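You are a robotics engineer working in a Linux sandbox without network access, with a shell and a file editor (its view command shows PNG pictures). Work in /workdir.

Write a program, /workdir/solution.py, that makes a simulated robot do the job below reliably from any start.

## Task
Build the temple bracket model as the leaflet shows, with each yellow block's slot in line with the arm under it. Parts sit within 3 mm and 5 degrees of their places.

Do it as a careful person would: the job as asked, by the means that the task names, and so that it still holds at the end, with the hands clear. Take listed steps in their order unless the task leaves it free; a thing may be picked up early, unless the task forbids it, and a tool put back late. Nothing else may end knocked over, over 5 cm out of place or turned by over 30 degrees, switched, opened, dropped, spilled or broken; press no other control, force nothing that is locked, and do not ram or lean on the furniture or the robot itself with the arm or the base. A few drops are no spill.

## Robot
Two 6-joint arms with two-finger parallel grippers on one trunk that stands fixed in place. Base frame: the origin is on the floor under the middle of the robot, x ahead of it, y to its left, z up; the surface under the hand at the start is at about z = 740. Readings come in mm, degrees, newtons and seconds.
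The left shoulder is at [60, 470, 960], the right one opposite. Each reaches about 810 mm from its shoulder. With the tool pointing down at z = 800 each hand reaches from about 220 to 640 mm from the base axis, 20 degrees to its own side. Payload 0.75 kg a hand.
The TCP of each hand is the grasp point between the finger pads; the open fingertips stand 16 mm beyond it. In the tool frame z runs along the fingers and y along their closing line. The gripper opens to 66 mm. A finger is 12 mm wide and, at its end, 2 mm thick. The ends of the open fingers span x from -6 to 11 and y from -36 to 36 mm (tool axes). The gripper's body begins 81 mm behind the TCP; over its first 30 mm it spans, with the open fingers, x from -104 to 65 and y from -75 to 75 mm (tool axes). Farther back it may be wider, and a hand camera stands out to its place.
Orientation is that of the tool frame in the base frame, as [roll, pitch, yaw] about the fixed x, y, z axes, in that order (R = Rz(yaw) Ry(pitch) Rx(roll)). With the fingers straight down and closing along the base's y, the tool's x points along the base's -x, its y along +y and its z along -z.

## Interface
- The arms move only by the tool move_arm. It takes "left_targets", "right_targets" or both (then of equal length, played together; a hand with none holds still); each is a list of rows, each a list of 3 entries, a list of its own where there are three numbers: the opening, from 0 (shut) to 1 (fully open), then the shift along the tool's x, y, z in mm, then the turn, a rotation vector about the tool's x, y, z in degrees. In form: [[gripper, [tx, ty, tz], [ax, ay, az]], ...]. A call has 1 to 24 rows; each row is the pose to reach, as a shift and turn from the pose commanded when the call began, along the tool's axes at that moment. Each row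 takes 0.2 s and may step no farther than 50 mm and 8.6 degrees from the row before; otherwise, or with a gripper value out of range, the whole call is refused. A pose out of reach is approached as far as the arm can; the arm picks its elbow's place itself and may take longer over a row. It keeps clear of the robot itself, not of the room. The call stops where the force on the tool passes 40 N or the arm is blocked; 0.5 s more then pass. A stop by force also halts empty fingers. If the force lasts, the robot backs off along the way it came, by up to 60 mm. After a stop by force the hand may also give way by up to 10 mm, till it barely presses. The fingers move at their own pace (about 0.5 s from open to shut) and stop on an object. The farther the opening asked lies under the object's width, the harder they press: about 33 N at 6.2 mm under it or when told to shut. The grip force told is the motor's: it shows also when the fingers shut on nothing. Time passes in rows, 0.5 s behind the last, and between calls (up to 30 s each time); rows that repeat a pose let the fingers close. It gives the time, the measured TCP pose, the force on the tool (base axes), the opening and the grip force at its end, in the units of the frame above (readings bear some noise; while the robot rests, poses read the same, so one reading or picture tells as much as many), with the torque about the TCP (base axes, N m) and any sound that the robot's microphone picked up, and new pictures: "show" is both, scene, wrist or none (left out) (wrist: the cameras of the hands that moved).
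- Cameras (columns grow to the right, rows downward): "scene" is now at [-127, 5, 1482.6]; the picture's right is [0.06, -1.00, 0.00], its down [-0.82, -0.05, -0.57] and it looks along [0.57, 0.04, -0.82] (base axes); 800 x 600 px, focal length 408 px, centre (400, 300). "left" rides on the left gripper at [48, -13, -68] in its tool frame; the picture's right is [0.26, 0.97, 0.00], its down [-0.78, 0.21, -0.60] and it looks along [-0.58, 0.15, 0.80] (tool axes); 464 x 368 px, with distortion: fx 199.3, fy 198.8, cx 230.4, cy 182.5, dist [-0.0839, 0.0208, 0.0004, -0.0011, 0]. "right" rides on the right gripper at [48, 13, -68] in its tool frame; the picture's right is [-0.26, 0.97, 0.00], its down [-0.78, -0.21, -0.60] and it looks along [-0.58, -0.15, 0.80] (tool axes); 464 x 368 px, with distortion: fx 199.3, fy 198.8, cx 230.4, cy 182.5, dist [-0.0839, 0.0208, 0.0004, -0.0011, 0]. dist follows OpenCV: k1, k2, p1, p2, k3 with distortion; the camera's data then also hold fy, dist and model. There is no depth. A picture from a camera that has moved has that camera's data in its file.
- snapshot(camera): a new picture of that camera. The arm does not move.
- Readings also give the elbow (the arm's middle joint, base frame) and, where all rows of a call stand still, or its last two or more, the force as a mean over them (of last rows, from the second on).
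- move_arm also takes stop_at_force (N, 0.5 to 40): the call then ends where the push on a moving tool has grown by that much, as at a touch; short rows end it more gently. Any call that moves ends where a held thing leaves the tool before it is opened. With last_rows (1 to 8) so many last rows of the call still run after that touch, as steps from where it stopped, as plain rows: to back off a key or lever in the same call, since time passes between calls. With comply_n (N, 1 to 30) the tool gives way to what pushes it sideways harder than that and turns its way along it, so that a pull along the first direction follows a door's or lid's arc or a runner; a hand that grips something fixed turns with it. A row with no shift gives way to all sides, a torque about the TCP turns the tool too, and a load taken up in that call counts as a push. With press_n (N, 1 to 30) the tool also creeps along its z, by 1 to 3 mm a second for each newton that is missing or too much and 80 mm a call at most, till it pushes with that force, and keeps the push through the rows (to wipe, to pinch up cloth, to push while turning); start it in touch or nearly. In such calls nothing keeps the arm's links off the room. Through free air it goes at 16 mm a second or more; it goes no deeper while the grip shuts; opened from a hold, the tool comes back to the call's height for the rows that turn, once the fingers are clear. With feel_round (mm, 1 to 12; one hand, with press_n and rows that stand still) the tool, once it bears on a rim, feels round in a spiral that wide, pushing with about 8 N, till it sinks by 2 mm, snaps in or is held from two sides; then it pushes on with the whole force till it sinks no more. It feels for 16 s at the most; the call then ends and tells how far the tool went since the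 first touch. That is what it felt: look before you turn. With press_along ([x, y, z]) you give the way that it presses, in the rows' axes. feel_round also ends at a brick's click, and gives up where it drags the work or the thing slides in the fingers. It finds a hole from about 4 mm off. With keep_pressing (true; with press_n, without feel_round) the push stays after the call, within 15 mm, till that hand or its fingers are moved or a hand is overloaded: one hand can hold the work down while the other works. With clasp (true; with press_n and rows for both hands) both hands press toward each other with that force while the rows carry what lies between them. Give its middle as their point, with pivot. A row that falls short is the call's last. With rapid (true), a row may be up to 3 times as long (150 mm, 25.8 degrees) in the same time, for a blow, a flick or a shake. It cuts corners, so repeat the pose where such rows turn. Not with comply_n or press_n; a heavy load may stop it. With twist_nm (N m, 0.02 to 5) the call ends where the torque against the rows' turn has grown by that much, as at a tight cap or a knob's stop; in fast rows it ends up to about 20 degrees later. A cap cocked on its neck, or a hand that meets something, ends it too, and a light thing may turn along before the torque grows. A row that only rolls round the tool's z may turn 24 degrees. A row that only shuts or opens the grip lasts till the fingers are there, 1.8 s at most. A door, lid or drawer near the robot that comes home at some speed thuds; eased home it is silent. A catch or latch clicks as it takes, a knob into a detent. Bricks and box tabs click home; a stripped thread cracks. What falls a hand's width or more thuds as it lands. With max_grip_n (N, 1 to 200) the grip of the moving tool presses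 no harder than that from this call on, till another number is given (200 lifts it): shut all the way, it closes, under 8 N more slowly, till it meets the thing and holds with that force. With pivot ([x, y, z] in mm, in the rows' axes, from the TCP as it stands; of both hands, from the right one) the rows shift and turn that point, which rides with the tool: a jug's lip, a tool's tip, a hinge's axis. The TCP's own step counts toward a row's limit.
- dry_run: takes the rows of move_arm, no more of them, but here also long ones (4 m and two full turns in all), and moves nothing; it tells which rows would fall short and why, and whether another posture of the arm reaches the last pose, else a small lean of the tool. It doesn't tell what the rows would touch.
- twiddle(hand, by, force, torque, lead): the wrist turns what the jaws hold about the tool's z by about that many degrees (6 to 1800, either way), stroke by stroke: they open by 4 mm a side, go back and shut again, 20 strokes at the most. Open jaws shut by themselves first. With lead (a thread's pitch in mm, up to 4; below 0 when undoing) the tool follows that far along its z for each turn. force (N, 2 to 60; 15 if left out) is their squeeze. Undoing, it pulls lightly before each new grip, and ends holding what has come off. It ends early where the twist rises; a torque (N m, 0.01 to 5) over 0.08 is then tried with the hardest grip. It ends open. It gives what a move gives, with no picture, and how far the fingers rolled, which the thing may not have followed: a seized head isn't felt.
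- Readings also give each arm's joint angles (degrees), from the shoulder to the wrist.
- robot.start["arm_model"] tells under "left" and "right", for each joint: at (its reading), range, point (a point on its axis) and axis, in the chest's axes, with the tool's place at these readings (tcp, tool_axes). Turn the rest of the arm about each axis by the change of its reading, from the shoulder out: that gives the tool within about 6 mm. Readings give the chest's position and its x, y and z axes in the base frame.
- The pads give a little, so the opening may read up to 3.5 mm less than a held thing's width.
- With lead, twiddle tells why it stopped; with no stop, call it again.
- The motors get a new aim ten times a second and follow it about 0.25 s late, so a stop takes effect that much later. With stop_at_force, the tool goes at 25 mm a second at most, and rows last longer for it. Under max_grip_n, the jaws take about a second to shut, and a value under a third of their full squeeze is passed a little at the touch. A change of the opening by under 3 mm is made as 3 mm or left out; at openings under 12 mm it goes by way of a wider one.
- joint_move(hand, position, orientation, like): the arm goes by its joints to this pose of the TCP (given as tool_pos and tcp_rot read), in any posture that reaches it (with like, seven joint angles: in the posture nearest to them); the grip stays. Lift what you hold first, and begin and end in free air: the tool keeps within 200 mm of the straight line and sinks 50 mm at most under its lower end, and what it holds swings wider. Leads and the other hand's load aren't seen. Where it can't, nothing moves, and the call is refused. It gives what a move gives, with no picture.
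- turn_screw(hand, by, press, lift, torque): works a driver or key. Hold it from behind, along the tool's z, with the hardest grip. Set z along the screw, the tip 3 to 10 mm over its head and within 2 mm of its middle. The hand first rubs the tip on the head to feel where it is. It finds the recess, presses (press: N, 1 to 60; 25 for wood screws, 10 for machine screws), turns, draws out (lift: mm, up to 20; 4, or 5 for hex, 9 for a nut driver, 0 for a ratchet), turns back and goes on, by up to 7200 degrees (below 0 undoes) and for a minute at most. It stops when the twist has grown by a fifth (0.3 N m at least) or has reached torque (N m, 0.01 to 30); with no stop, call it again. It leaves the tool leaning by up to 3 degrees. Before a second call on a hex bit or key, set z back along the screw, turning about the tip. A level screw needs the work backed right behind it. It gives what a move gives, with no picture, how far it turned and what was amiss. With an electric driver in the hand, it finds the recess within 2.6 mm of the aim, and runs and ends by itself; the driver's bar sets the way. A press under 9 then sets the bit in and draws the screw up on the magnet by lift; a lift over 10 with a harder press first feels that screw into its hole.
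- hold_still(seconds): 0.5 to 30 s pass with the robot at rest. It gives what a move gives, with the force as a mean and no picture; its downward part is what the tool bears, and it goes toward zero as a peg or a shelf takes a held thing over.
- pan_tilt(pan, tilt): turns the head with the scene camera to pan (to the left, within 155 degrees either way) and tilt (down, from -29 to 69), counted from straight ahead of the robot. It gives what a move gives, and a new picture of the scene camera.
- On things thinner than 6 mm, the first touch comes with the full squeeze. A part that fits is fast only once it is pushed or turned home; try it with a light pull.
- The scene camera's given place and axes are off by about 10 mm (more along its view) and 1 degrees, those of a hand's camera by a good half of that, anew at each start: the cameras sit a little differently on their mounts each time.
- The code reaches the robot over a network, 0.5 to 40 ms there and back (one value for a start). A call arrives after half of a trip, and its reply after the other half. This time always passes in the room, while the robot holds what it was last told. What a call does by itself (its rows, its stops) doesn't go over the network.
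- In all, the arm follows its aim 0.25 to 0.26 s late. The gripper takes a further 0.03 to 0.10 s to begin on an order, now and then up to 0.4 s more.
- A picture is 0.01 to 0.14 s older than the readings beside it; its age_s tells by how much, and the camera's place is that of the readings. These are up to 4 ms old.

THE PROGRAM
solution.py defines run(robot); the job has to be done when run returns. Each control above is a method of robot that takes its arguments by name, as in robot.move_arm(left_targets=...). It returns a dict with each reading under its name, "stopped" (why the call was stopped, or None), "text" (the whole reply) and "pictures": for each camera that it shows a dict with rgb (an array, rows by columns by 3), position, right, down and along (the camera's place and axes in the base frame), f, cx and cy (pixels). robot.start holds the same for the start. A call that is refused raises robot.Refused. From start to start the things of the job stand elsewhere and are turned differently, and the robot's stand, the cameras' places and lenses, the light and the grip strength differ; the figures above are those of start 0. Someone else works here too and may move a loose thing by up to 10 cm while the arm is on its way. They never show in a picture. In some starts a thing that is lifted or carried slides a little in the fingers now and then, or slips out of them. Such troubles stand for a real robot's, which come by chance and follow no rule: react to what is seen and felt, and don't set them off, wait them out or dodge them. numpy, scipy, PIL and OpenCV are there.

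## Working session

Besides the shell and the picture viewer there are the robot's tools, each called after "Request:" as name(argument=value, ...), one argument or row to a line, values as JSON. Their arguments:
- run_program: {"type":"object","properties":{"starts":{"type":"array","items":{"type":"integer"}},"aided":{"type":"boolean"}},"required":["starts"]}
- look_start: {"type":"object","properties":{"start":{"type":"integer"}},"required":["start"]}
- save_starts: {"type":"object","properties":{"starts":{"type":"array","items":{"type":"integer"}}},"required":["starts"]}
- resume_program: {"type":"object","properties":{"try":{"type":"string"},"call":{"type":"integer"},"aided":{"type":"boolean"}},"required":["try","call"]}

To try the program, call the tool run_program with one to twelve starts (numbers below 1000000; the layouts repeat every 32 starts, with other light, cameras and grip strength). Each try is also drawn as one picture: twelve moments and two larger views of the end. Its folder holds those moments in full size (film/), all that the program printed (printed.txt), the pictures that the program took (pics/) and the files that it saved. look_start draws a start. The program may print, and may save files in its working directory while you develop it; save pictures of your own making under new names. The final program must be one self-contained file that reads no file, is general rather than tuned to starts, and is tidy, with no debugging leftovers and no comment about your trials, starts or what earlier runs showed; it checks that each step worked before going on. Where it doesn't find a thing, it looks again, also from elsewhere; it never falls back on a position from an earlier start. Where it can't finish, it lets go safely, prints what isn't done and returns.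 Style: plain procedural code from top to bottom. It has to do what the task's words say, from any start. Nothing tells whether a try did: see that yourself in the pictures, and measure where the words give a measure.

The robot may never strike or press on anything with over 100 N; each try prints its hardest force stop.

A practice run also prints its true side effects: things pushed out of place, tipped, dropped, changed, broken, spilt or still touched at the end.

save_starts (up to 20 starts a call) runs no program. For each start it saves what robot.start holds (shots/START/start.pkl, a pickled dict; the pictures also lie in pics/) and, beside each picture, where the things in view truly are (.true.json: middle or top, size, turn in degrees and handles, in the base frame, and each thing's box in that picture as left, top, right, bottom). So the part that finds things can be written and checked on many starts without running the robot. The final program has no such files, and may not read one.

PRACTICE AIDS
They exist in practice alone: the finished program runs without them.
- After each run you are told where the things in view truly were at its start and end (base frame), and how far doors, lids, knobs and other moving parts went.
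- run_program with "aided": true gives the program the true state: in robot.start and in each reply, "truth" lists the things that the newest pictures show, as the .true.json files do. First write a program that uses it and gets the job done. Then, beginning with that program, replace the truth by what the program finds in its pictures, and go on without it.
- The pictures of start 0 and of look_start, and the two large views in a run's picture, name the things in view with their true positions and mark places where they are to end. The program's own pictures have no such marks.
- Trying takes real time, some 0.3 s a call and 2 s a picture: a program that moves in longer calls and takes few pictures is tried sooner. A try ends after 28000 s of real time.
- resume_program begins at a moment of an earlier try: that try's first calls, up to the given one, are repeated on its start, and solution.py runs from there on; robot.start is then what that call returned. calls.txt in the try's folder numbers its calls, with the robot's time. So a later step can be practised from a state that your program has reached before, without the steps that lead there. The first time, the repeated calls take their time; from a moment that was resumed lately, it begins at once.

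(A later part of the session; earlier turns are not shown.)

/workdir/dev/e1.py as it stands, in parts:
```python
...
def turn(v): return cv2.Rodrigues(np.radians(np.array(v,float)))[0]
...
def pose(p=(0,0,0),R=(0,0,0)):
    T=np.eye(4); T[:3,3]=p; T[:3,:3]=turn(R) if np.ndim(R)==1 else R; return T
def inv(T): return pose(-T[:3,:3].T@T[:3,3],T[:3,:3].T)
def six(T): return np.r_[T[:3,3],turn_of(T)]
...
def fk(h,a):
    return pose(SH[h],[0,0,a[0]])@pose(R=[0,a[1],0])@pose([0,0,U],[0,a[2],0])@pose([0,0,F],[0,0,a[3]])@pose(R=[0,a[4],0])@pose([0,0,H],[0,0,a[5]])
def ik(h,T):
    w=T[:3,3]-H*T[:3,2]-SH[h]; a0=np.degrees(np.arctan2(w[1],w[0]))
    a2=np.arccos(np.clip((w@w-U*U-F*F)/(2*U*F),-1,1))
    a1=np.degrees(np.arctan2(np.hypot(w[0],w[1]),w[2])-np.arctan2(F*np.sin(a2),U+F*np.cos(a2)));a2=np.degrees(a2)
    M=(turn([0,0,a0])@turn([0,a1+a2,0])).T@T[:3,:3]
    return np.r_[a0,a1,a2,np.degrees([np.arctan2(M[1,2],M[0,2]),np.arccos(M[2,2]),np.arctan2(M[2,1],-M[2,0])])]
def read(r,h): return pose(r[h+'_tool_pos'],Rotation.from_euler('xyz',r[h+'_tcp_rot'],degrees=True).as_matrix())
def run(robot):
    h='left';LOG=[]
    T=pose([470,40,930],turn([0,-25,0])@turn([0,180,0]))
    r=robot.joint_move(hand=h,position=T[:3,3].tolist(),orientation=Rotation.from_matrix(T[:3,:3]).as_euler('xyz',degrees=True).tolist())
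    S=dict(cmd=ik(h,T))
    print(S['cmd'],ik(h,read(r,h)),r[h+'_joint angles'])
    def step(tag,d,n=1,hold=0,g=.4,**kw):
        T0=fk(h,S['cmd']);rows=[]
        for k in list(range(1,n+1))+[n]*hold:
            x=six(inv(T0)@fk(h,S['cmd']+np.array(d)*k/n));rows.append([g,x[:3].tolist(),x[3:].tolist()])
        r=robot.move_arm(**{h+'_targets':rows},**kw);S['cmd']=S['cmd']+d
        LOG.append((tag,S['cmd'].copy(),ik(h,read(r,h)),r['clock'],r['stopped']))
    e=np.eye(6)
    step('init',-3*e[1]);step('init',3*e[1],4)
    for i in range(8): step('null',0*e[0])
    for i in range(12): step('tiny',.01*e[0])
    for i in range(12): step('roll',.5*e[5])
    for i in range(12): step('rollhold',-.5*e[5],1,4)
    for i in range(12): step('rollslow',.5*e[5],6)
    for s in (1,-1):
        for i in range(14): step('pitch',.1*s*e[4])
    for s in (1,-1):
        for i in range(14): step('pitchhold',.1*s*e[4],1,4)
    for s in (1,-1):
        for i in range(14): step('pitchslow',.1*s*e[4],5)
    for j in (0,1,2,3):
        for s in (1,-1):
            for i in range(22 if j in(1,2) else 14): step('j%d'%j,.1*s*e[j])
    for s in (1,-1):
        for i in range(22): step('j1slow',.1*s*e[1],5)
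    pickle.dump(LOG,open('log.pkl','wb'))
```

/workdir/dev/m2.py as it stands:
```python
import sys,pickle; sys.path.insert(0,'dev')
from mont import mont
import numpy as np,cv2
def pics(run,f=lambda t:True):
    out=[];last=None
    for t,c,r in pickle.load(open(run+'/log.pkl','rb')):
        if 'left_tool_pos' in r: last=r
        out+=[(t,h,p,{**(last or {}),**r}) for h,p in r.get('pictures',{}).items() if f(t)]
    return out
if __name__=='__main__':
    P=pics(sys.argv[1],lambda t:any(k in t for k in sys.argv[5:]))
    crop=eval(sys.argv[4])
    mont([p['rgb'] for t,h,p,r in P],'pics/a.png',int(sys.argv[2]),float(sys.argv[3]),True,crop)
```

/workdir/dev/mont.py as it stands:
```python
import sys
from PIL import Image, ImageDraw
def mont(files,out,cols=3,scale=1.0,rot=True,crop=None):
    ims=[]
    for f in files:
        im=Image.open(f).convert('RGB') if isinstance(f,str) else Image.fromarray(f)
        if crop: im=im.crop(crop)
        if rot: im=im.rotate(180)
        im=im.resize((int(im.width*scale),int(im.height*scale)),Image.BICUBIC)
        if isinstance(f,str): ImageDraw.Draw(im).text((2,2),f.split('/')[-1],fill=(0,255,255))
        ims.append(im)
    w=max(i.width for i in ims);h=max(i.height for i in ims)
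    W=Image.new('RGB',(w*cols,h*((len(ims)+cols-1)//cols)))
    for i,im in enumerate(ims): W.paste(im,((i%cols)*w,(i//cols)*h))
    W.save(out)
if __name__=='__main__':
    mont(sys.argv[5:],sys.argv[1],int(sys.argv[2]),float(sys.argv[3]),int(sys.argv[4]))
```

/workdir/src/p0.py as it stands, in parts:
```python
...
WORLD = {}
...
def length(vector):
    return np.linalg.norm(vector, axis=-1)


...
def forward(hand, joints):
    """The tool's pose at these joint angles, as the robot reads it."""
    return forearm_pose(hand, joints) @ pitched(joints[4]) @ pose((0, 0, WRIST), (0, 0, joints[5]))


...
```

```bash
cd /workdir && cut -c1-220 runs/011_start1/trace.txt | head -120
```

```text
[0 0] travel ('left', '[ 230.  470. 1010.]', '[  0.  -24.9 120.2   0.   84.7   0. ]')
[3 6] travel ('right', '[ 230. -470. 1010.]', '[  0.  -24.9 120.2   0.   84.7   0. ]')
[7 12]   discover scene [('column1', '[ 308.1 -143.8   12. ]')]
[7 12]   discover scene [('lB1', '[434.3 263.   90. ]'), ('mB1', '[326.3 317.2  84. ]'), ('sB1', '[355.5  29.   72. ]'), ('lG1', '[512.2 234.  108. ]'), ('mG1', '[386.5 292.   90. ]'), ('sG1', '[333.4 161.5  72. ]'), ('c
[7 12] find_bearings 
[7 12] travel ('left', '[457.2  70.2 884.9]', '[-40.7  52.7  50.4 -13.7  69.7  63.3]')
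[10 19]   look ('l', '[  3.3 -18.1   4.8  -0.3   1.6   1.8]') 0.1s lG1:30/0.07
[10 19] travel ('left', '[431.1  65.6 884.9]', '[-44.6  47.3  59.3  -6.1  58.5  16. ]')
[12 22]   look ('l', '[-1.2 -1.5 -0.1 -0.6  0.3  0.2]') 0.1s sB1:76/0.59
[12 22] find_bearings 
[12 22] travel ('left', '[ 230.  470. 1010.]', '[  0.6 -21.6 117.9  -2.3  83.1  -0.7]')
[14 27] travel ('right', '[420.8   7.  884.9]', '[54.1 55.7 44.7 -4.  65.  15.3]')
[17 33]   look ('r', '[13.5 21.1 -3.3  2.6 -1.8 -3.4]') 0.1s mB1:11/0.70
[17 33] travel ('right', '[443.8  -6.2 884.9]', '[ 44.5  63.1  30.4  12.1  75.2 -35. ]')
[19 36]   look ('r', '[ 2.4 -2.3 -1.9  0.1 -0.2  0.2]') 0.1s mG1:8/0.66
[19 36] find_parts 
[19 36] travel ('right', '[ 230. -470. 1010.]', '[ -1.6 -19.3 116.9   3.2  83.4   0.2]')
[22 43]   discover scene []
[22 43] travel ('right', '[444.9 -82.7 877.6]', '[ 47.2  54.3  48.7 -11.4  72.8  72.9]')
[25 49]   look ('r', '[ 1.8  1.5 -0.4 -0.   0.  -0.5]') 0.0s 
[25 49]   discover right [('k1', '[ 380.5 -201.7  111.6]'), ('k2', '[ 396.8 -300.5  112.6]'), ('k3', '[ 457.5 -188.1   65.8]'), ('k4', '[ 577.9 -174.1   74.9]'), ('k5', '[ 584.1 -117.2   86.4]')]
[25 49] travel ('right', '[409.9 -91.  882. ]', '[ 44.   51.3  52.    3.1  77.7 126.4]')
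[27 52]   look ('r', '[ 0.4  1.7  1.   0.   0.  -0.2]') 0.1s 
[27 52]   discover right [('k6', '[601.1 -65.5 115.5]'), ('k7', '[407.9 -93.3 122.5]')]
[27 52] travel ('right', '[ 230. -470. 1010.]', '[ -2.  -19.9 117.2   3.3  83.7   0.4]')
[29 60] travel ('left', '[369.  245.9 882. ]', '[-34.1  26.5  93.4  -2.   59.6  64.6]')
[32 64]   look ('l', '[-0.2  2.1  0.6 -0.1  0.4  0.3]') 0.1s lB1:187/0.68
[32 64]   discover left []
[32 64] travel ('left', '[ 230.  470. 1010.]', '[ -0.4 -22.4 118.4  -2.2  83.3  -1.8]')
[34 69] travel ('right', '[ 449.8 -310.8  882. ]', '[ 19.6  34.1  81.6   3.2  65.3 121.9]')
[37 75]   look ('r', '[ 0.4  0.5 -0.4  0.1  0.1  0.2]') 0.0s 
[37 75]   discover right [('k8', '[ 446.6 -314.7   90.6]'), ('k9', '[ 506.4 -350.    94. ]'), ('k10', '[ 361.1 -360.    86.6]')]
[37 75] travel ('right', '[ 607.2 -266.4  877.6]', '[18.2 57.5 42.6  3.3 65.9  0.3]')
[40 80]   look ('r', '[ 0.1 -0.8 -0.3  0.3  0.2 -0.1]') 0.0s 
[40 80]   discover right [('k11', '[ 641.7 -257.8   89.5]')]
[40 80] travel ('right', '[ 230. -470. 1010.]', '[ -1.8 -20.2 117.6   3.4  83.4   0.5]')
[43 87]   discover scene []
[43 87] travel ('right', '[ 444.9 -108.9  877.6]', '[42.3 44.6 66.2 -3.9 56.6 27.9]')
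[46 93]   look ('r', '[ 1.1 -0.5  0.5 -0.1 -0.  -0.1]') 0.1s base:117/0.53 k9:19/0.63
[46 93]   discover right [('k12', '[476.4 -95.3  92.9]')]
[46 93] build_step =========== the column
[46 93]  plan column 1 [ 303.1 -143.1   -0.1] cost 0.2 right tcp [-2.5  0.  72.5] z [ 0.5  0.  -0.9] relay None 0.1s
[46 93] pick 
[46 93] travel ('right', '[ 300.6 -143.1  881.5]', '[ 62.   24.4 103.2 -35.7  46.   90.6]')
[49 98]   look ('r', '[ 0.9  0.2 -0.1  0.1  0.3 -0. ]') 0.2s base:148/0.59 column1:67/0.75 k2:34/0.70
[50 99]     glide [ -3.9  -3.  -22.6] err [ 1.8  0.2 -0.3] 0.6 
[51 100]     glide [-1.8 -0.2  0.3] err [0.9 1.2 2.2] 0.7 
[52 100]   look ('r', '[ 0.1  0.1  0.4  0.   0.  -0.1]') 0.3s base:122/0.44 column1:109/0.69 k8:8/0.72
[53 102]     glide [  0.1  -1.2 -38.6] err [-0.9  1.4 -0.3] 0.4 
[54 103]     glide [ 0.9 -1.4  0.3] err [ 0.8 -0.6  1.4] 0.5 
[55 103]   look ('r', '[ 0.1 -0.2  0.4  0.  -0.   0. ]') 0.1s base:72/0.18 column1:129/0.72
[56 104]     glide [-0.4  0.7 -2.9] err [ 0.2 -1.  -1.4] 0.2 
[57 104]     glide [-0.2  1.   1.4] err [-0.7 -1.  -0.3] 0.2 
[59 107]     glide [ 0.  0. 35.] err [-0.3 -1.6 -0.3] 0.1 
[60 107]   look ('r', '[-0.2  0.2 -0.1  0.1  0.1 -0. ]') 0.1s base:131/0.42 column1:140/0.76
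[60 107] insert 
[60 107] travel ('right', '[449.8  26.7 862.7]', '[ 42.1  63.   39.5  30.5  57.7 -56.5]')
[64 116]   look ('r', '[ 0.  -2.4 -1.3  0.2 -0.2  0.2]') 0.1s column1:138/0.86
[64 116]    misfit [ 0.9 -2.3 34.5  0.4  0.2  0.3] side 2.3
[65 117]     glide [ -1.2   2.8 -13.4] err [-0.3 -1.2 -1.8] 0.5 
[66 118]     glide [0.3 1.2 1.8] err [-1.4 -1.5 -4.6] 0.8 
[67 118]     glide [1.4 1.5 4.6] err [-1.3 -1.2 -4.2] 0.7 
[68 119]     glide [1.3 1.2 4.2] err [-2.2  0.1 -3.2] 0.6 
[69 120]     glide [ 2.2 -0.1  3.2] err [0.8 1.3 1.5] 0.6 
[70 121]     glide [-0.8 -1.3 -1.5] err [-0.2 -1.5  0.3] 0.4 
[71 122]     glide [ 0.2  1.5 -0.3] err [1.7 0.3 1.2] 0.6 
[72 122]   look ('r', '[-0.   0.2  0.3  0.   0.   0.1]') 0.1s lG1:14/0.68 column1:140/0.88
[72 122]    misfit [ 1.9  0.8 21.8  0.1 -0.3 -0.5] side 1.9
[73 123]     glide [-1.5 -0.6 -0.8] err [-2.  -0.3 -3.2] 0.7 
[74 123]     glide [2.  0.3 3.2] err [-0.  -0.2 -2.8] 0.3 
[75 124]     glide [0.  0.2 2.8] err [0.7 0.1 0.2] 0.2 
[76 124]   look ('r', '[ 0.1  0.1  0.   0.   0.  -0. ]') 0.1s column1:140/0.90
[76 124]    misfit [ 0.9 -0.  21.2 -0.  -0.2  0.2] side 0.9
[77 125]     glide [-0.6 -0.  -6.7] err [2.1 2.2 4.6] 0.9 contact
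[78 125]   look ('r', '[-0.1 -0.3 -0.1  0.   0.  -0. ]') 0.1s column1:139/0.85
[78 125]    misfit [ 3.2  2.9 19.3  0.7 -0.6  0. ] side 3.2
[79 126]     glide [-2.4 -2.1  1.8] err [ 0.1 -1.  -4.5] 0.5 
[80 127]     glide [-0.1  1.   4.5] err [1.3 0.8 1.9] 0.4 
[81 127]     glide [-1.3 -0.8 -1.9] err [1.  0.3 1.7] 0.3 
[82 128]     glide [-1.  -0.3 -1.7] err [1.4 0.4 2.7] 0.5 
[83 129]     glide [-1.4 -0.4 -2.7] err [-1.1 -0.5 -2. ] 0.5 
[84 130]     glide [1.1 0.5 2. ] err [1.6 1.  1.9] 0.6 
[85 130]     glide [-1.6 -1.  -1.9] err [ 0.7 -0.9  0.8] 0.4 
[86 130]   look ('r', '[ 0.   0.1 -0.1 -0.   0.  -0. ]') 0.1s column1:139/0.86
[86 130]    misfit [ 0.9 -1.2 21.8 -0.2 -0.3  0.3] side 1.2
[87 131]     glide [-0.6  0.9 -0.9] err [ 0.2 -0.7  1.1] 0.2 
[88 131]   look ('r', '[-0.   0.   0.1 -0.  -0.  -0. ]') 0.1s column1:140/0.87
[88 131]    misfit [ 0.1 -0.8 22.  -0.1 -0.   0.2] side 0.8
[89 132]     glide [-0.1  0.6 -7.5] err [-0.2  1.2  1.8] 0.5 contact
[90 132]   look ('r', '[0.5 0.  0.4 0.  0.1 0.1]') 0.1s column1:142/0.80
[90 132]    misfit [-0.4  1.4 15.7  0.3  0.2  0.1] side 1.4
[91 133]     glide [ 0.2 -1.   5.4] err [-1.1 -1.5 -4.5] 0.8 contact
[92 134]     glide [1.1 1.5 4.5] err [0.6 1.9 1.4] 0.5 
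[93 135]     glide [-0.6 -1.9 -1.4] err [-1.8  1.4  0.7] 0.3 
[94 135]     glide [ 1.8 -1.4 -0.7] err [-1.2  0.8  0.5] 0.2 
[95 136]     glide [ 1.2 -0.8 -0.5] err [-0.9 -0.2 -0.6] 0.3 
[96 137]     glide [0.9 0.2 0.6] err [ 0.8 -0.2  0.5] 0.3 
[97 137]   look ('r', '[-0.4 -0.  -0.2  0.1 -0.1 -0. ]') 0.1s column1:140/0.86
[97 137]    misfit [ 0.8 -0.  22.   0.  -0.  -0.2] side 0.8
[98 138]     glide [-0.8  0.  -7.5] err [0.7 1.1 2.5] 0.3 contact
[99 138]   look ('r', '[ 0.   0.  -0.2 -0.1  0.  -0. ]') 0.1s column1:140/0.83
[99 138]    misfit [ 0.9  1.2 17.1  0.2 -0.2  0.2] side 1.2
[100 138]     glide [-0.7 -1.   3.9] err [-0.3  0.2 -4.8] 0.4 
[101 139]     glide [ 0.3 -0.2  4.8] err [ 0.2  0.1 -2.5] 0.4 
[102 140]     glide [-0.2 -0.1  2.5] err [1.6 0.  2.3] 0.4 
[103 141]     glide [-1.6 -0.  -2.3] err [0.6 0.3 1.6] 0.4 
[104 141]   look ('r', '[-0.1 -0.1  0.2 -0.  -0.1  0. ]') 0.1s column1:139/0.86
[104 141]    misfit [ 0.7  1.  22.5  0.4 -0.  -0.3] side 1.0
[105 142]     glide [-0.6 -0.5 -1.5] err [ 0.1 -0.4  0. ] 0.2 
[106 142]   look ('r', '[ 0.1 -0.2 -0.2 -0.  -0.  -0. ]') 0.1s column1:143/0.85
[106 142]    misfit [ 0.4 -0.8 21.1 -0.1 -0.1 -0. ] side 0.8
[107 142]     glide [-0.3  0.7 -6.6] err [0.6 2.1 7.2] 1.0 contact
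[108 142]   look ('r', '[-0.   0.1 -0.1  0.   0.  -0. ]') 0.1s column1:140/0.82
[108 142]    misfit [ 1.3  3.1 21.8  0.7 -0.6  0.4] side 3.1
[109 143]     glide [-0.5 -2.1 -0.8] err [-1.2  0.5 -0.2] 0.4 
[110 144]     glide [ 1.2 -0.5  0.2] err [-0.9  0.3 -0.2] 0.2 
[111 145]     glide [ 0.9 -0.3  0.2] err [ 0.2  0.  -0.1] 0.3 
[112 145]   look ('r', '[-0.   0.2  0.2  0.   0.  -0. ]') 0.1s column1:143/0.85
[112 145]    misfit [ 0.3  0.4 20.7  0.1 -0.2  0.1] side 0.4
[113 146]     glide [-0.  -0.2 -6.2] err [1.2 0.8 6.7] 0.6 contact
```

```bash
cd /workdir && python3 - <<'E'
import pickle,numpy as np
np.set_printoptions(precision=2,suppress=True,linewidth=200)
L=pickle.load(open('runs/009_start0/log.pkl','rb'))
for tag,cmd,q,clock,st in L:
    if tag in('tiny','roll','rollslow','j1','j2'): print(tag,(cmd-L[1][1])[[0,1,2,5]],q-cmd)
E
```

```text
tiny [0.01 0.   0.   0.  ] [ 0.12  0.9   0.62 -0.08  0.21  0.1 ]
tiny [0.02 0.   0.   0.  ] [ 0.11  0.9   0.62 -0.08  0.21  0.1 ]
tiny [0.03 0.   0.   0.  ] [ 0.12  0.91  0.57 -0.15  0.16  0.16]
tiny [0.04 0.   0.   0.  ] [ 0.11  0.91  0.57 -0.15  0.16  0.16]
tiny [0.05 0.   0.   0.  ] [ 0.1   0.91  0.57 -0.15  0.16  0.16]
tiny [0.06 0.   0.   0.  ] [ 0.07  0.87  0.66 -0.1  -0.02  0.11]
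tiny [0.07 0.   0.   0.  ] [ 0.05  0.91  0.58 -0.1   0.02  0.11]
tiny [0.08 0.   0.   0.  ] [ 0.04  0.91  0.58 -0.1   0.02  0.11]
tiny [0.09 0.   0.   0.  ] [ 0.01  0.93  0.57 -0.04  0.11  0.07]
tiny [0.1 0.  0.  0. ] [-0.01  0.91  0.59 -0.04  0.1   0.06]
tiny [0.11 0.   0.   0.  ] [-0.02  0.91  0.59 -0.04  0.1   0.06]
tiny [0.12 0.   0.   0.  ] [-0.03  0.91  0.59 -0.04  0.1   0.06]
roll [0.12 0.   0.   0.5 ] [-0.04  0.96  0.52 -0.01  0.18 -0.36]
roll [0.12 0.   0.   1.  ] [-0.01  0.94  0.53 -0.09  0.24 -0.62]
roll [0.12 0.   0.   1.5 ] [-0.    0.9   0.62 -0.08 -0.02 -0.49]
roll [0.12 0.   0.   2.  ] [ 0.01  0.85  0.9  -0.05 -0.46 -0.43]
roll [0.12 0.   0.   2.5 ] [ 0.01  0.89  0.76 -0.04  0.19 -0.62]
roll [0.12 0.   0.   3.  ] [-0.01  0.9   0.75 -0.13  0.18 -0.27]
roll [0.12 0.   0.   3.5 ] [ 0.03  0.87  0.77 -0.23  0.23 -0.7 ]
roll [0.12 0.   0.   4.  ] [ 0.    0.86  0.81 -0.16  0.22 -0.44]
roll [0.12 0.   0.   4.5 ] [-0.01  0.88  0.75 -0.18  0.33 -0.1 ]
roll [0.12 0.   0.   5.  ] [-0.01  0.92  0.67 -0.1   0.28 -0.34]
roll [0.12 0.   0.   5.5 ] [-0.    0.89  0.74 -0.33  0.05 -0.12]
roll [0.12 0.   0.   6.  ] [ 0.02  0.84  0.82 -0.36  0.09 -0.23]
rollslow [0.12 0.   0.   0.5 ] [-0.02  0.87  0.76 -0.15 -0.05  0.2 ]
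rollslow [0.12 0.   0.   1.  ] [ 0.    0.88  0.69 -0.23  0.29 -0.22]
rollslow [0.12 0.   0.   1.5 ] [ 0.    0.86  0.72 -0.39  0.   -0.21]
rollslow [0.12 0.   0.   2.  ] [-0.02  0.88  0.73 -0.31  0.07 -0.31]
rollslow [0.12 0.   0.   2.5 ] [ 0.02  0.91  0.52 -0.35  0.35 -0.23]
rollslow [0.12 0.   0.   3.  ] [-0.02  0.92  0.44 -0.05  0.28 -0.5 ]
rollslow [0.12 0.   0.   3.5 ] [-0.03  0.91  0.49  0.01  0.25 -0.22]
rollslow [0.12 0.   0.   4.  ] [-0.02  0.87  0.6   0.01 -0.17 -0.75]
rollslow [0.12 0.   0.   4.5 ] [-0.04  0.87  0.98  0.02 -0.65 -0.67]
rollslow [0.12 0.   0.   5.  ] [ 0.03  0.86  0.99 -0.07 -0.13 -0.59]
rollslow [0.12 0.   0.   5.5 ] [ 0.02  0.87  0.91 -0.23  0.05 -0.56]
rollslow [0.12 0.   0.   6.  ] [-0.01  0.93  0.45 -0.25  0.06 -0.31]
j1 [0.12 0.1  0.   6.  ] [ 0.29  0.89  0.29 -0.26  0.28  0.19]
j1 [0.12 0.2  0.   6.  ] [ 0.28  0.71  0.41 -0.22 -0.03  0.14]
j1 [0.12 0.3  0.   6.  ] [ 0.21  0.63  0.36 -0.2   0.01  0.07]
j1 [0.12 0.4  0.   6.  ] [ 0.19  0.78  0.43 -0.18  0.5  -0.02]
j1 [0.12 0.5  0.   6.  ] [ 0.17  0.6   0.6  -0.1   0.32 -0.01]
j1 [0.12 0.6  0.   6.  ] [ 0.19  0.55  0.52 -0.18  0.28  0.04]
j1 [0.12 0.7  0.   6.  ] [ 0.21  0.56  0.31 -0.22 -0.01  0.1 ]
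j1 [0.12 0.8  0.   6.  ] [ 0.19  0.44  0.58 -0.12 -0.15 -0.05]
j1 [0.12 0.9  0.   6.  ] [ 0.22  0.34  0.74 -0.18  0.07  0.06]
j1 [0.12 1.   0.   6.  ] [ 0.21  0.39  0.66 -0.19  0.15  0.04]
j1 [0.12 1.1  0.   6.  ] [ 0.18  0.27  0.76 -0.09  0.03 -0.05]
j1 [0.12 1.2  0.   6.  ] [ 0.2   0.22  0.68 -0.16 -0.03 -0.  ]
j1 [0.12 1.3  0.   6.  ] [ 0.19  0.43  0.71 -0.12  0.12 -0.02]
j1 [0.12 1.4  0.   6.  ] [ 0.21  0.32  0.72 -0.19  0.03  0.03]
j1 [0.12 1.5  0.   6.  ] [ 0.21  0.23  0.81 -0.15 -0.2  -0.04]
j1 [0.12 1.6  0.   6.  ] [ 0.21  0.38  0.93 -0.13  0.06 -0.04]
j1 [0.12 1.7  0.   6.  ] [ 0.2   0.53  0.85 -0.14  0.18 -0.09]
j1 [0.12 1.8  0.   6.  ] [ 0.2   0.38  0.98 -0.13 -0.06 -0.03]
j1 [0.12 1.9  0.   6.  ] [ 0.22  0.28  0.91 -0.19 -0.23  0.02]
j1 [0.12 2.   0.   6.  ] [ 0.2   0.65  0.82 -0.13  0.38 -0.  ]
j1 [0.12 2.1  0.   6.  ] [ 0.2   0.78  0.67 -0.14  0.46 -0.01]
j1 [0.12 2.2  0.   6.  ] [ 0.18  0.63  0.79 -0.09  0.11 -0.09]
j1 [0.12 2.1  0.   6.  ] [ 0.18  0.73  0.79 -0.09  0.11 -0.09]
j1 [0.12 2.   0.   6.  ] [ 0.19  0.76  0.71 -0.12  0.43 -0.11]
j1 [0.12 1.9  0.   6.  ] [ 0.19  0.89  0.49 -0.14  0.6  -0.03]
j1 [0.12 1.8  0.   6.  ] [ 0.19  1.03  0.43 -0.16  0.77 -0.  ]
j1 [0.12 1.7  0.   6.  ] [ 0.17  1.15  0.64 -0.12 -0.27 -0.07]
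j1 [0.12 1.6  0.   6.  ] [ 0.17  1.22  0.71 -0.11 -0.3  -0.09]
j1 [0.12 1.5  0.   6.  ] [ 0.2   1.32  0.72 -0.15 -0.04 -0.04]
j1 [0.12 1.4  0.   6.  ] [ 0.2   1.4   0.77 -0.17  0.08 -0.02]
j1 [0.12 1.3  0.   6.  ] [ 0.19  1.47  0.79 -0.19  0.22 -0.02]
j1 [0.12 1.2  0.   6.  ] [ 0.21  1.61  0.42 -0.22  0.56  0.03]
j1 [0.12 1.1  0.   6.  ] [ 0.18  1.71  0.47 -0.1   0.33 -0.08]
j1 [0.12 1.   0.   6.  ] [ 0.21  1.83  0.4  -0.21  0.38  0.11]
j1 [0.12 0.9  0.   6.  ] [ 0.19  1.91  0.47 -0.14  0.43  0.05]
j1 [0.12 0.8  0.   6.  ] [ 0.2   1.73  0.7  -0.39  0.01  0.16]
j1 [0.12 0.7  0.   6.  ] [ 0.18  1.84  0.73 -0.36  0.35  0.14]
j1 [0.12 0.6  0.   6.  ] [ 0.19  1.88  0.83 -0.35  0.3   0.12]
j1 [0.12 0.5  0.   6.  ] [ 0.18  1.82  0.82 -0.28 -0.23  0.11]
j1 [0.12 0.4  0.   6.  ] [ 0.18  1.8   1.08 -0.28 -0.23  0.07]
j1 [0.12 0.3  0.   6.  ] [ 0.23  2.    0.89 -0.34  0.12  0.18]
j1 [0.12 0.2  0.   6.  ] [ 0.2   2.04  0.75 -0.34  0.35  0.13]
j1 [0.12 0.1  0.   6.  ] [ 0.19  2.16  0.55 -0.31  0.11  0.14]
j1 [0.12 0.   0.   6.  ] [ 0.18  2.28  0.51 -0.31  0.13  0.14]
j2 [0.12 0.   0.1  6.  ] [ 0.18  2.28  0.41 -0.31  0.13  0.14]
j2 [0.12 0.   0.2  6.  ] [ 0.2   2.13  0.29 -0.28  0.03  0.09]
j2 [0.12 0.   0.3  6.  ] [ 0.2   1.93  0.57 -0.26 -0.31  0.11]
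j2 [0.12 0.   0.4  6.  ] [ 0.18  1.88  0.59 -0.17  0.22  0.06]
j2 [0.12 0.   0.5  6.  ] [ 0.19  1.87  0.51 -0.17  0.03  0.15]
j2 [0.12 0.   0.6  6.  ] [ 0.21  1.85  0.79 -0.06 -0.42  0.08]
j2 [0.12 0.   0.7  6.  ] [ 0.18  1.82  0.88 -0.07 -0.45  0.11]
j2 [0.12 0.   0.8  6.  ] [ 0.15  1.69  1.14  0.06 -0.71 -0.04]
j2 [0.12 0.   0.9  6.  ] [ 0.2   1.79  0.82 -0.19  0.28  0.01]
j2 [0.12 0.   1.   6.  ] [ 0.19  1.76  0.77 -0.17  0.12 -0.02]
j2 [0.12 0.   1.1  6.  ] [ 0.19  1.76  0.67 -0.17  0.12 -0.02]
j2 [0.12 0.   1.2  6.  ] [ 0.19  1.81  0.47 -0.18  0.16 -0.  ]
j2 [0.12 0.   1.3  6.  ] [ 0.21  1.78  0.42 -0.18 -0.05  0.09]
j2 [0.12 0.   1.4  6.  ] [ 0.18  1.78  0.57 -0.14 -0.25 -0.03]
j2 [0.12 0.   1.5  6.  ] [ 0.19  1.77  0.45 -0.25 -0.04  0.05]
j2 [0.12 0.   1.6  6.  ] [ 0.21  1.77  0.52 -0.29 -0.28  0.02]
j2 [0.12 0.   1.7  6.  ] [ 0.21  1.77  0.42 -0.29 -0.28  0.02]
j2 [0.12 0.   1.8  6.  ] [ 0.19  1.76  0.47 -0.31 -0.13 -0.02]
j2 [0.12 0.   1.9  6.  ] [ 0.2   1.74  0.61 -0.4  -0.17  0.07]
j2 [0.12 0.   2.   6.  ] [ 0.18  1.81  0.39 -0.18 -0.02 -0.02]
j2 [0.12 0.   2.1  6.  ] [ 0.19  1.79  0.33 -0.18 -0.04 -0.02]
j2 [0.12 0.   2.2  6.  ] [ 0.21  1.76  0.63 -0.2  -0.19  0.08]
j2 [0.12 0.   2.1  6.  ] [ 0.21  1.76  0.73 -0.2  -0.19  0.08]
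j2 [0.12 0.   2.   6.  ] [ 0.19  1.8   0.77 -0.15  0.06  0.06]
j2 [0.12 0.   1.9  6.  ] [ 0.2   1.76  0.92 -0.16  0.22 -0.01]
j2 [0.12 0.   1.8  6.  ] [ 0.2   1.73  0.61 -0.17  0.39  0.03]
j2 [0.12 0.   1.7  6.  ] [ 0.2   1.71  0.67 -0.17  0.44  0.05]
j2 [0.12 0.   1.6  6.  ] [ 0.2   1.81  0.21 -0.36  0.25  0.15]
j2 [0.12 0.   1.5  6.  ] [ 0.19  1.82  0.3  -0.36  0.26  0.14]
j2 [0.12 0.   1.4  6.  ] [ 0.18  1.83  0.4  -0.39  0.36  0.24]
j2 [0.12 0.   1.3  6.  ] [ 0.19  1.79  0.49 -0.4   0.4   0.26]
j2 [0.12 0.   1.2  6.  ] [ 0.2   1.8   0.55 -0.41  0.42  0.28]
j2 [0.12 0.   1.1  6.  ] [ 0.19  1.82  0.26 -0.42  0.66  0.31]
j2 [0.12 0.   1.   6.  ] [ 0.17  1.77  0.47 -0.33  0.56  0.22]
j2 [0.12 0.   0.9  6.  ] [ 0.18  1.75  0.51 -0.22  0.11  0.28]
j2 [0.12 0.   0.8  6.  ] [ 0.19  1.73  0.64 -0.22  0.1   0.28]
j2 [0.12 0.   0.7  6.  ] [ 0.18  1.75  0.71 -0.22  0.11  0.28]
j2 [0.12 0.   0.6  6.  ] [ 0.2   1.74  0.83 -0.2   0.13  0.19]
j2 [0.12 0.   0.5  6.  ] [ 0.2   1.74  0.97 -0.1  -0.11  0.12]
j2 [0.12 0.   0.4  6.  ] [ 0.2   1.74  1.07 -0.1  -0.11  0.12]
j2 [0.12 0.   0.3  6.  ] [ 0.19  1.71  0.97 -0.11  0.14  0.1 ]
j2 [0.12 0.   0.2  6.  ] [ 0.19  1.76  0.49 -0.04  0.51  0.05]
j2 [0.12 0.   0.1  6.  ] [ 0.2   1.77  0.56 -0.29  0.07  0.16]
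j2 [0.12 0.   0.   6.  ] [ 0.21  1.73  0.73 -0.36 -0.04  0.17]
```

```bash
cd /workdir && python3 - <<'E'
s=open('dev/e1.py').read()
head=s[:s.index('def run(')]
open('dev/e3.py','w').write(head+'''
def run(robot):
    LOG=[];S={}
    def jm(h,T): return robot.joint_move(hand=h,position=T[:3,3].tolist(),orientation=Rotation.from_matrix(T[:3,:3]).as_euler('xyz',degrees=True).tolist())
    def step(h,tag,d,n=1,hold=0,g=.4,joint=False,**kw):
        T0=fk(h,S['cmd']);rows=[]
        for k in list(range(1,n+1))+[n]*hold:
            x=six(inv(T0)@fk(h,S['cmd']+np.array(d)*k/n));rows.append([g,x[:3].tolist(),x[3:].tolist()])
        try: r=jm(h,fk(h,S['cmd']+d)) if joint else robot.move_arm(**{h+'_targets':rows},**kw)
        except robot.Refused as x: print(tag,x); return
        S['cmd']=S['cmd']+d
        LOG.append((h,tag,S['cmd'].copy(),ik(h,read(r,h)),r['clock'],r['stopped'],r[h+'_joint angles'],r[h+'_ft_force']))
    e=np.eye(6)
    h='right'; T=pose([450,-150,900],turn([0,0,30])@turn([0,-15,0])@turn([0,180,0])); jm(h,T); S['cmd']=ik(h,T)
    for tag,kw in (('plain',{}),('joint',dict(joint=True)),('stop',dict(stop_at_force=30)),('rapid',dict(rapid=True)),('comply',dict(comply_n=30)),('twist',dict(twist_nm=4)),('pivot',dict(pivot=[0,0,-200])),('long',dict(n=20)),('hold',dict(hold=12))):
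        for i in range(16): step(h,tag,e[5]*(-1)**i,**kw)
    for size in (.003,.01,.03,.1):
        for i in range(16): step(h,'size%g'%size,e[5]*size*(-1)**i)
    for i in range(4):
        step(h,'pre',e[5]*(-1)**i); r=robot.hold_still(seconds=5); LOG.append((h,'still',S['cmd'].copy(),ik(h,read(r,h)),r['clock'],None,0,0))
    for h,sg in (('right',-1),('left',1)):
      for x,y,z,t in ((300,400,850,0),(400,300,850,0),(450,200,830,10),(500,150,830,10),(560,130,830,25),(480,130,990,30),(350,250,990,10)):
        T=pose([x,sg*y,z],turn([0,0,-sg*30])@turn([0,-t,0])@turn([0,180,0]))
        step(h,'go',ik(h,T)-S['cmd'],joint=(x==300),n=12) if x!=300 else (jm(h,T),S.update(cmd=ik(h,T)))
        for i in range(6): step(h,'band%d'%x,np.array([2,-3,3*(-1)**(x==450),2,2,2.])*(-1)**i,n=(3,3,3,3,10,10)[i])
      jm(h,pose([230,sg*470,1000],turn([0,180,0])))
    pickle.dump(LOG,open('log.pkl','wb'))
''')
E
cp dev/e3.py solution.py
```

```text
(no output)
```

Request:
run_program(
  starts=[1],
  aided=true,
)

```text
start 1: the program ran to its end; ended at 459 s after 317 calls; force stops 0; side effects: none; picture: runs/012_start1/film.png
truly, at the start (base frame, mm): red column middle [320.0, -145.0, 789.0], turned -90.0 degrees; capital block middle [324.0, -268.0, 754.0], turned -88.0 degrees; short blue arm middle [370.0, 28.0, 753.0], turned -104.0 degrees; short green arm middle [350.0, 160.0, 753.0], turned -104.0 degrees; bearing block middle [496.0, -96.0, 749.0], turned -87.0 degrees; bearing block middle [428.0, -94.0, 749.0], turned -58.0 degrees; bearing block middle [401.0, -202.0, 749.0], turned -68.0 degrees; bearing block middle [381.0, -361.0, 749.0], turned -93.0 degrees; middle blue arm middle [341.0, 315.0, 753.0], turned -97.0 degrees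; middle green arm middle [401.0, 292.0, 753.0], turned -90.0 degrees; bearing block middle [603.0, -118.0, 749.0], turned -94.0 degrees; bearing block middle [478.0, -188.0, 749.0], turned -115.0 degrees; bearing block middle [417.0, -300.0, 749.0], turned -67.0 degrees; bearing block middle [467.0, -315.0, 749.0], turned -89.0 degrees; long blue arm middle [450.0, 260.0, 753.0], turned -91.0 degrees; long green arm middle [530.0, 238.0, 753.0], turned -75.0 degrees
truly, at the end (base frame, mm): red column middle [320.0, -145.0, 789.0], turned -90.0 degrees; capital block middle [324.0, -268.0, 754.0], turned -88.0 degrees; short blue arm middle [370.0, 28.0, 753.0], turned -104.0 degrees; short green arm middle [350.0, 160.0, 753.0], turned -104.0 degrees; bearing block middle [496.0, -96.0, 749.0], turned -87.0 degrees; bearing block middle [428.0, -94.0, 749.0], turned -58.0 degrees; bearing block middle [401.0, -202.0, 749.0], turned -68.0 degrees; bearing block middle [381.0, -361.0, 749.0], turned -93.0 degrees; middle blue arm middle [341.0, 315.0, 753.0], turned -97.0 degrees; middle green arm middle [401.0, 292.0, 753.0], turned -90.0 degrees; bearing block middle [603.0, -118.0, 749.0], turned -94.0 degrees; bearing block middle [478.0, -188.0, 749.0], turned -115.0 degrees; bearing block middle [417.0, -300.0, 749.0], turned -67.0 degrees; bearing block middle [467.0, -315.0, 749.0], turned -89.0 degrees; long blue arm middle [450.0, 260.0, 753.0], turned -91.0 degrees; long green arm middle [530.0, 238.0, 753.0], turned -75.0 degrees
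```

```bash
cd /workdir && cat > dev/u4.py <<'E'
from h import *
WORLD.update(left=dict(shoulder=np.array([60,470,960])),right=dict(shoulder=np.array([60,-470,960])))
L=pickle.load(open('runs/012_start1/log.pkl','rb'))
tags=list(dict.fromkeys(l[1] for l in L))
for t in tags:
    if t.startswith('band') or t=='go': continue
    R=[(l,L[i-1]) for i,l in enumerate(L) if l[1]==t and i]
    lag=np.array([l[3]-l[2] for l,_ in R]); P=np.array([forward(l[0],l[3])[:3,3]-forward(l[0],p[3])[:3,3] for l,p in R])
    print('%-9s'%t,'lag',lag.mean(0),'sd',lag.std(0),'step sd',P.std(0),'still',(length(P)<.15).sum(),'dt %.1f'%np.mean([l[4]-p[4] for l,p in R]),sum(l[5] is not None for l,_ in R))
i=0
while i<len(L):
    if L[i][1].startswith('band'):
        B=L[i:i+6]; lag=np.array([l[3]-l[2] for l in B]); a,b=lag[::2].mean(0),lag[1::2].mean(0)
        print(B[0][0][0],B[0][3].round(0),'mid',(a+b)/2,'half',abs(a-b)/2,'j1',lag[:,1]); i+=6
    else: i+=1
E
python3 dev/u4.py
```

```text
plain     lag [ 0.18  0.52  0.43  0.03  0.07 -0.03] sd [0.03 0.05 0.13 0.12 0.14 0.41] step sd [0.55 0.52 0.33] still 1 dt 0.7 0
joint     lag [ 0.12  0.59  0.52  0.08  0.06 -0.09] sd [0.02 0.02 0.05 0.14 0.13 0.46] step sd [0.52 0.49 0.13] still 0 dt 0.8 0
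stop      lag [ 0.1   0.57  0.54  0.02  0.05 -0.03] sd [0.02 0.03 0.05 0.12 0.11 0.43] step sd [0.61 0.49 0.15] still 0 dt 0.8 0
rapid     lag [ 0.09  0.6   0.54  0.1   0.11 -0.12] sd [0.02 0.03 0.06 0.15 0.18 0.42] step sd [0.48 0.58 0.16] still 3 dt 0.8 0
comply    lag [0.11 0.61 0.52 0.03 0.2  0.02] sd [0.01 0.02 0.03 0.11 0.11 0.37] step sd [0.32 0.44 0.15] still 1 dt 0.8 0
twist     lag [ 0.1   0.63  0.52  0.01  0.28 -0.08] sd [0.02 0.04 0.06 0.17 0.2  0.45] step sd [0.57 0.44 0.17] still 3 dt 0.7 0
pivot     lag [ 0.08  0.67  0.47  0.07  0.14 -0.17] sd [0.01 0.02 0.04 0.12 0.09 0.43] step sd [0.28 0.47 0.13] still 2 dt 0.8 0
long      lag [ 0.08  0.66  0.52  0.04  0.23 -0.05] sd [0.02 0.02 0.04 0.18 0.15 0.35] step sd [0.51 0.49 0.21] still 1 dt 4.5 0
hold      lag [ 0.08  0.67  0.52  0.11  0.29 -0.15] sd [0.03 0.03 0.06 0.17 0.17 0.43] step sd [0.6  0.43 0.2 ] still 4 dt 3.1 0
size0.003 lag [ 0.08  0.66  0.5  -0.22  0.19  0.27] sd [0. 0. 0. 0. 0. 0.] step sd [0. 0. 0.] still 16 dt 0.7 0
size0.01  lag [ 0.07  0.68  0.46 -0.18  0.29  0.16] sd [0.01 0.01 0.03 0.03 0.06 0.07] step sd [0.02 0.02 0.  ] still 16 dt 0.7 0
size0.03  lag [ 0.07  0.69  0.45 -0.16  0.32  0.1 ] sd [0.   0.   0.   0.   0.   0.01] step sd [0. 0. 0.] still 16 dt 0.7 0
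size0.1   lag [ 0.07  0.68  0.48 -0.18  0.26  0.08] sd [0.   0.02 0.04 0.02 0.07 0.05] step sd [0.04 0.04 0.  ] still 16 dt 0.7 0
pre       lag [0.09 0.67 0.51 0.06 0.11 0.07] sd [0.02 0.01 0.03 0.13 0.18 0.33] step sd [0.36 0.62 0.08] still 0 dt 0.8 0
still     lag [0.09 0.67 0.5  0.1  0.16 0.06] sd [0.02 0.02 0.03 0.12 0.1  0.34] step sd [0.26 0.15 0.  ] still 3 dt 5.5 0
r [ 18.   5. 131.   2.  47. -12.] mid [ 0.04  0.61  0.28 -0.01  0.11  0.09] half [0.3  0.32 0.48 0.22 0.11 0.2 ] j1 [1.07 0.18 0.71 0.47 1.   0.22]
r [ 28.  26. 102.   2.  55.  -2.] mid [-0.04  0.93  0.39  0.03  0.1  -0.05] half [0.3  0.55 0.42 0.04 0.16 0.44] j1 [1.74 0.3  1.38 0.35 1.35 0.48]
r [37. 38. 83.  1. 48.  7.] mid [-0.03  1.07  0.54  0.07  0.08 -0.04] half [0.26 0.86 0.24 0.15 0.18 0.34] j1 [1.91 0.3  2.14 0.28 1.76 0.05]
r [38. 50. 67.  1. 57.  9.] mid [-0.01  1.17  0.69  0.09  0.01 -0.04] half [0.22 0.79 0.42 0.24 0.17 0.25] j1 [1.96 0.18 1.92 0.45 1.99 0.51]
r [37. 54. 64. -1. 42.  9.] mid [-0.02  1.32  0.68  0.04  0.05 -0.11] half [0.26 0.84 0.49 0.06 0.18 0.34] j1 [2.19 0.4  2.11 0.36 2.16 0.68]
r [43. 28. 76. -5. 50. 16.] mid [-0.05  1.1   0.58  0.05  0.15  0.04] half [0.22 0.7  0.5  0.27 0.21 0.27] j1 [1.67 0.47 1.88 0.31 1.86 0.44]
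r [ 40.   6. 100.   0.  67.  10.] mid [-0.02  0.84  0.37 -0.02  0.26 -0.16] half [0.37 0.55 0.59 0.13 0.09 0.3 ] j1 [1.36 0.48 1.46 0.19 1.35 0.19]
l [-15.   5. 131.   2.  46.  16.] mid [-0.12  0.53  0.45  0.06 -0.08 -0.18] half [0.26 0.2  0.3  0.24 0.12 0.23] j1 [0.78 0.33 0.73 0.38 0.71 0.28]
l [-25.  26. 103.   2.  55.   5.] mid [-0.01  0.88  0.46 -0.03 -0.1   0.07] half [0.29 0.55 0.42 0.13 0.08 0.29] j1 [1.43 0.3  1.43 0.23 1.45 0.45]
l [-33.  38.  84.   3.  47.  -4.] mid [-0.05  1.06  0.53  0.01  0.1  -0.04] half [0.28 0.76 0.32 0.15 0.03 0.12] j1 [1.79 0.29 1.83 0.28 1.85 0.32]
l [-35.  50.  67.   3.  57.  -6.] mid [ 0.    1.31  0.54 -0.06 -0.1  -0.01] half [0.27 0.85 0.52 0.09 0.02 0.3 ] j1 [2.23 0.32 2.16 0.54 2.08 0.53]
l [-33.  54.  64.   5.  42.  -6.] mid [-0.01  1.45  0.5   0.01  0.01 -0.09] half [0.27 0.82 0.46 0.18 0.14 0.43] j1 [2.25 0.8  2.32 0.57 2.24 0.53]
l [-39.  28.  76.   9.  50. -13.] mid [ 0.03  1.14  0.46 -0.21  0.26  0.03] half [0.2  0.62 0.37 0.26 0.14 0.19] j1 [1.75 0.72 1.81 0.39 1.72 0.44]
l [-36.   6. 100.   4.  67.  -7.] mid [ 0.04  0.75  0.61 -0.03 -0.04 -0.06] half [0.33 0.55 0.51 0.12 0.05 0.42] j1 [1.34 0.15 1.34 0.22 1.22 0.24]
```

```bash
cd /workdir && python3 - <<'E'
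s=open('dev/e3.py').read()
i=s.index("    for tag,kw in"); j=s.index("    pickle.dump")
s=s[:i]+'''    for size in (.01,.02,.04,.08,.16,.32):
        for i in range(14): step(h,'alt1 %g'%size,e[1]*size*(-1)**i)
    for size in (.15,.2,.3,.45):
        for i in range(14): step(h,'alt5 %g'%size,e[5]*size*(-1)**i)
    step(h,'pre',e[4]*1)
    for size in (.015,.03,.06,.1,.2):
        for i in range(24): step(h,'mono4 %g'%size,e[4]*size)
    for size in (.06,.2,.5):
        for i in range(10): step(h,'mono4slow %g'%size,e[4]*size,n=24)
    step(h,'pre',e[1]*2)
    for size in (.012,.025,.05):
        for i in range(24): step(h,'mono1 %g'%size,e[1]*size)
    for size in (.025,.1,.3):
        for i in range(8): step(h,'mono1slow %g'%size,e[1]*size,n=24)
'''+s[j:]
s=s.replace("[450,-150,900]","[450,-150,930]")
open('dev/e4.py','w').write(s)
E
cp dev/e4.py solution.py
```

```text
(no output)
```

Request:
run_program(
  starts=[1],
  aided=true,
)

```text
start 1: the program ran to its end; ended at 537 s after 389 calls; force stops 0; side effects: none; picture: runs/013_start1/film.png
truly, at the start (base frame, mm): red column middle [320.0, -145.0, 789.0], turned -90.0 degrees; capital block middle [324.0, -268.0, 754.0], turned -88.0 degrees; short blue arm middle [370.0, 28.0, 753.0], turned -104.0 degrees; short green arm middle [350.0, 160.0, 753.0], turned -104.0 degrees; bearing block middle [496.0, -96.0, 749.0], turned -87.0 degrees; bearing block middle [428.0, -94.0, 749.0], turned -58.0 degrees; bearing block middle [401.0, -202.0, 749.0], turned -68.0 degrees; bearing block middle [381.0, -361.0, 749.0], turned -93.0 degrees; middle blue arm middle [341.0, 315.0, 753.0], turned -97.0 degrees; middle green arm middle [401.0, 292.0, 753.0], turned -90.0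 degrees; bearing block middle [603.0, -118.0, 749.0], turned -94.0 degrees; bearing block middle [478.0, -188.0, 749.0], turned -115.0 degrees; bearing block middle [417.0, -300.0, 749.0], turned -67.0 degrees; bearing block middle [467.0, -315.0, 749.0], turned -89.0 degrees; long blue arm middle [450.0, 260.0, 753.0], turned -91.0 degrees; long green arm middle [530.0, 238.0, 753.0], turned -75.0 degrees
truly, at the end (base frame, mm): red column middle [320.0, -145.0, 789.0], turned -90.0 degrees; capital block middle [324.0, -268.0, 754.0], turned -88.0 degrees; short blue arm middle [370.0, 28.0, 753.0], turned -104.0 degrees; short green arm middle [350.0, 160.0, 753.0], turned -104.0 degrees; bearing block middle [496.0, -96.0, 749.0], turned -87.0 degrees; bearing block middle [428.0, -94.0, 749.0], turned -58.0 degrees; bearing block middle [401.0, -202.0, 749.0], turned -68.0 degrees; bearing block middle [381.0, -361.0, 749.0], turned -93.0 degrees; middle blue arm middle [341.0, 315.0, 753.0], turned -97.0 degrees; middle green arm middle [401.0, 292.0, 753.0], turned -90.0 degrees; bearing block middle [603.0, -118.0, 749.0], turned -94.0 degrees; bearing block middle [478.0, -188.0, 749.0], turned -115.0 degrees; bearing block middle [417.0, -300.0, 749.0], turned -67.0 degrees; bearing block middle [467.0, -315.0, 749.0], turned -89.0 degrees; long blue arm middle [450.0, 260.0, 753.0], turned -91.0 degrees; long green arm middle [530.0, 238.0, 753.0], turned -75.0 degrees
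```

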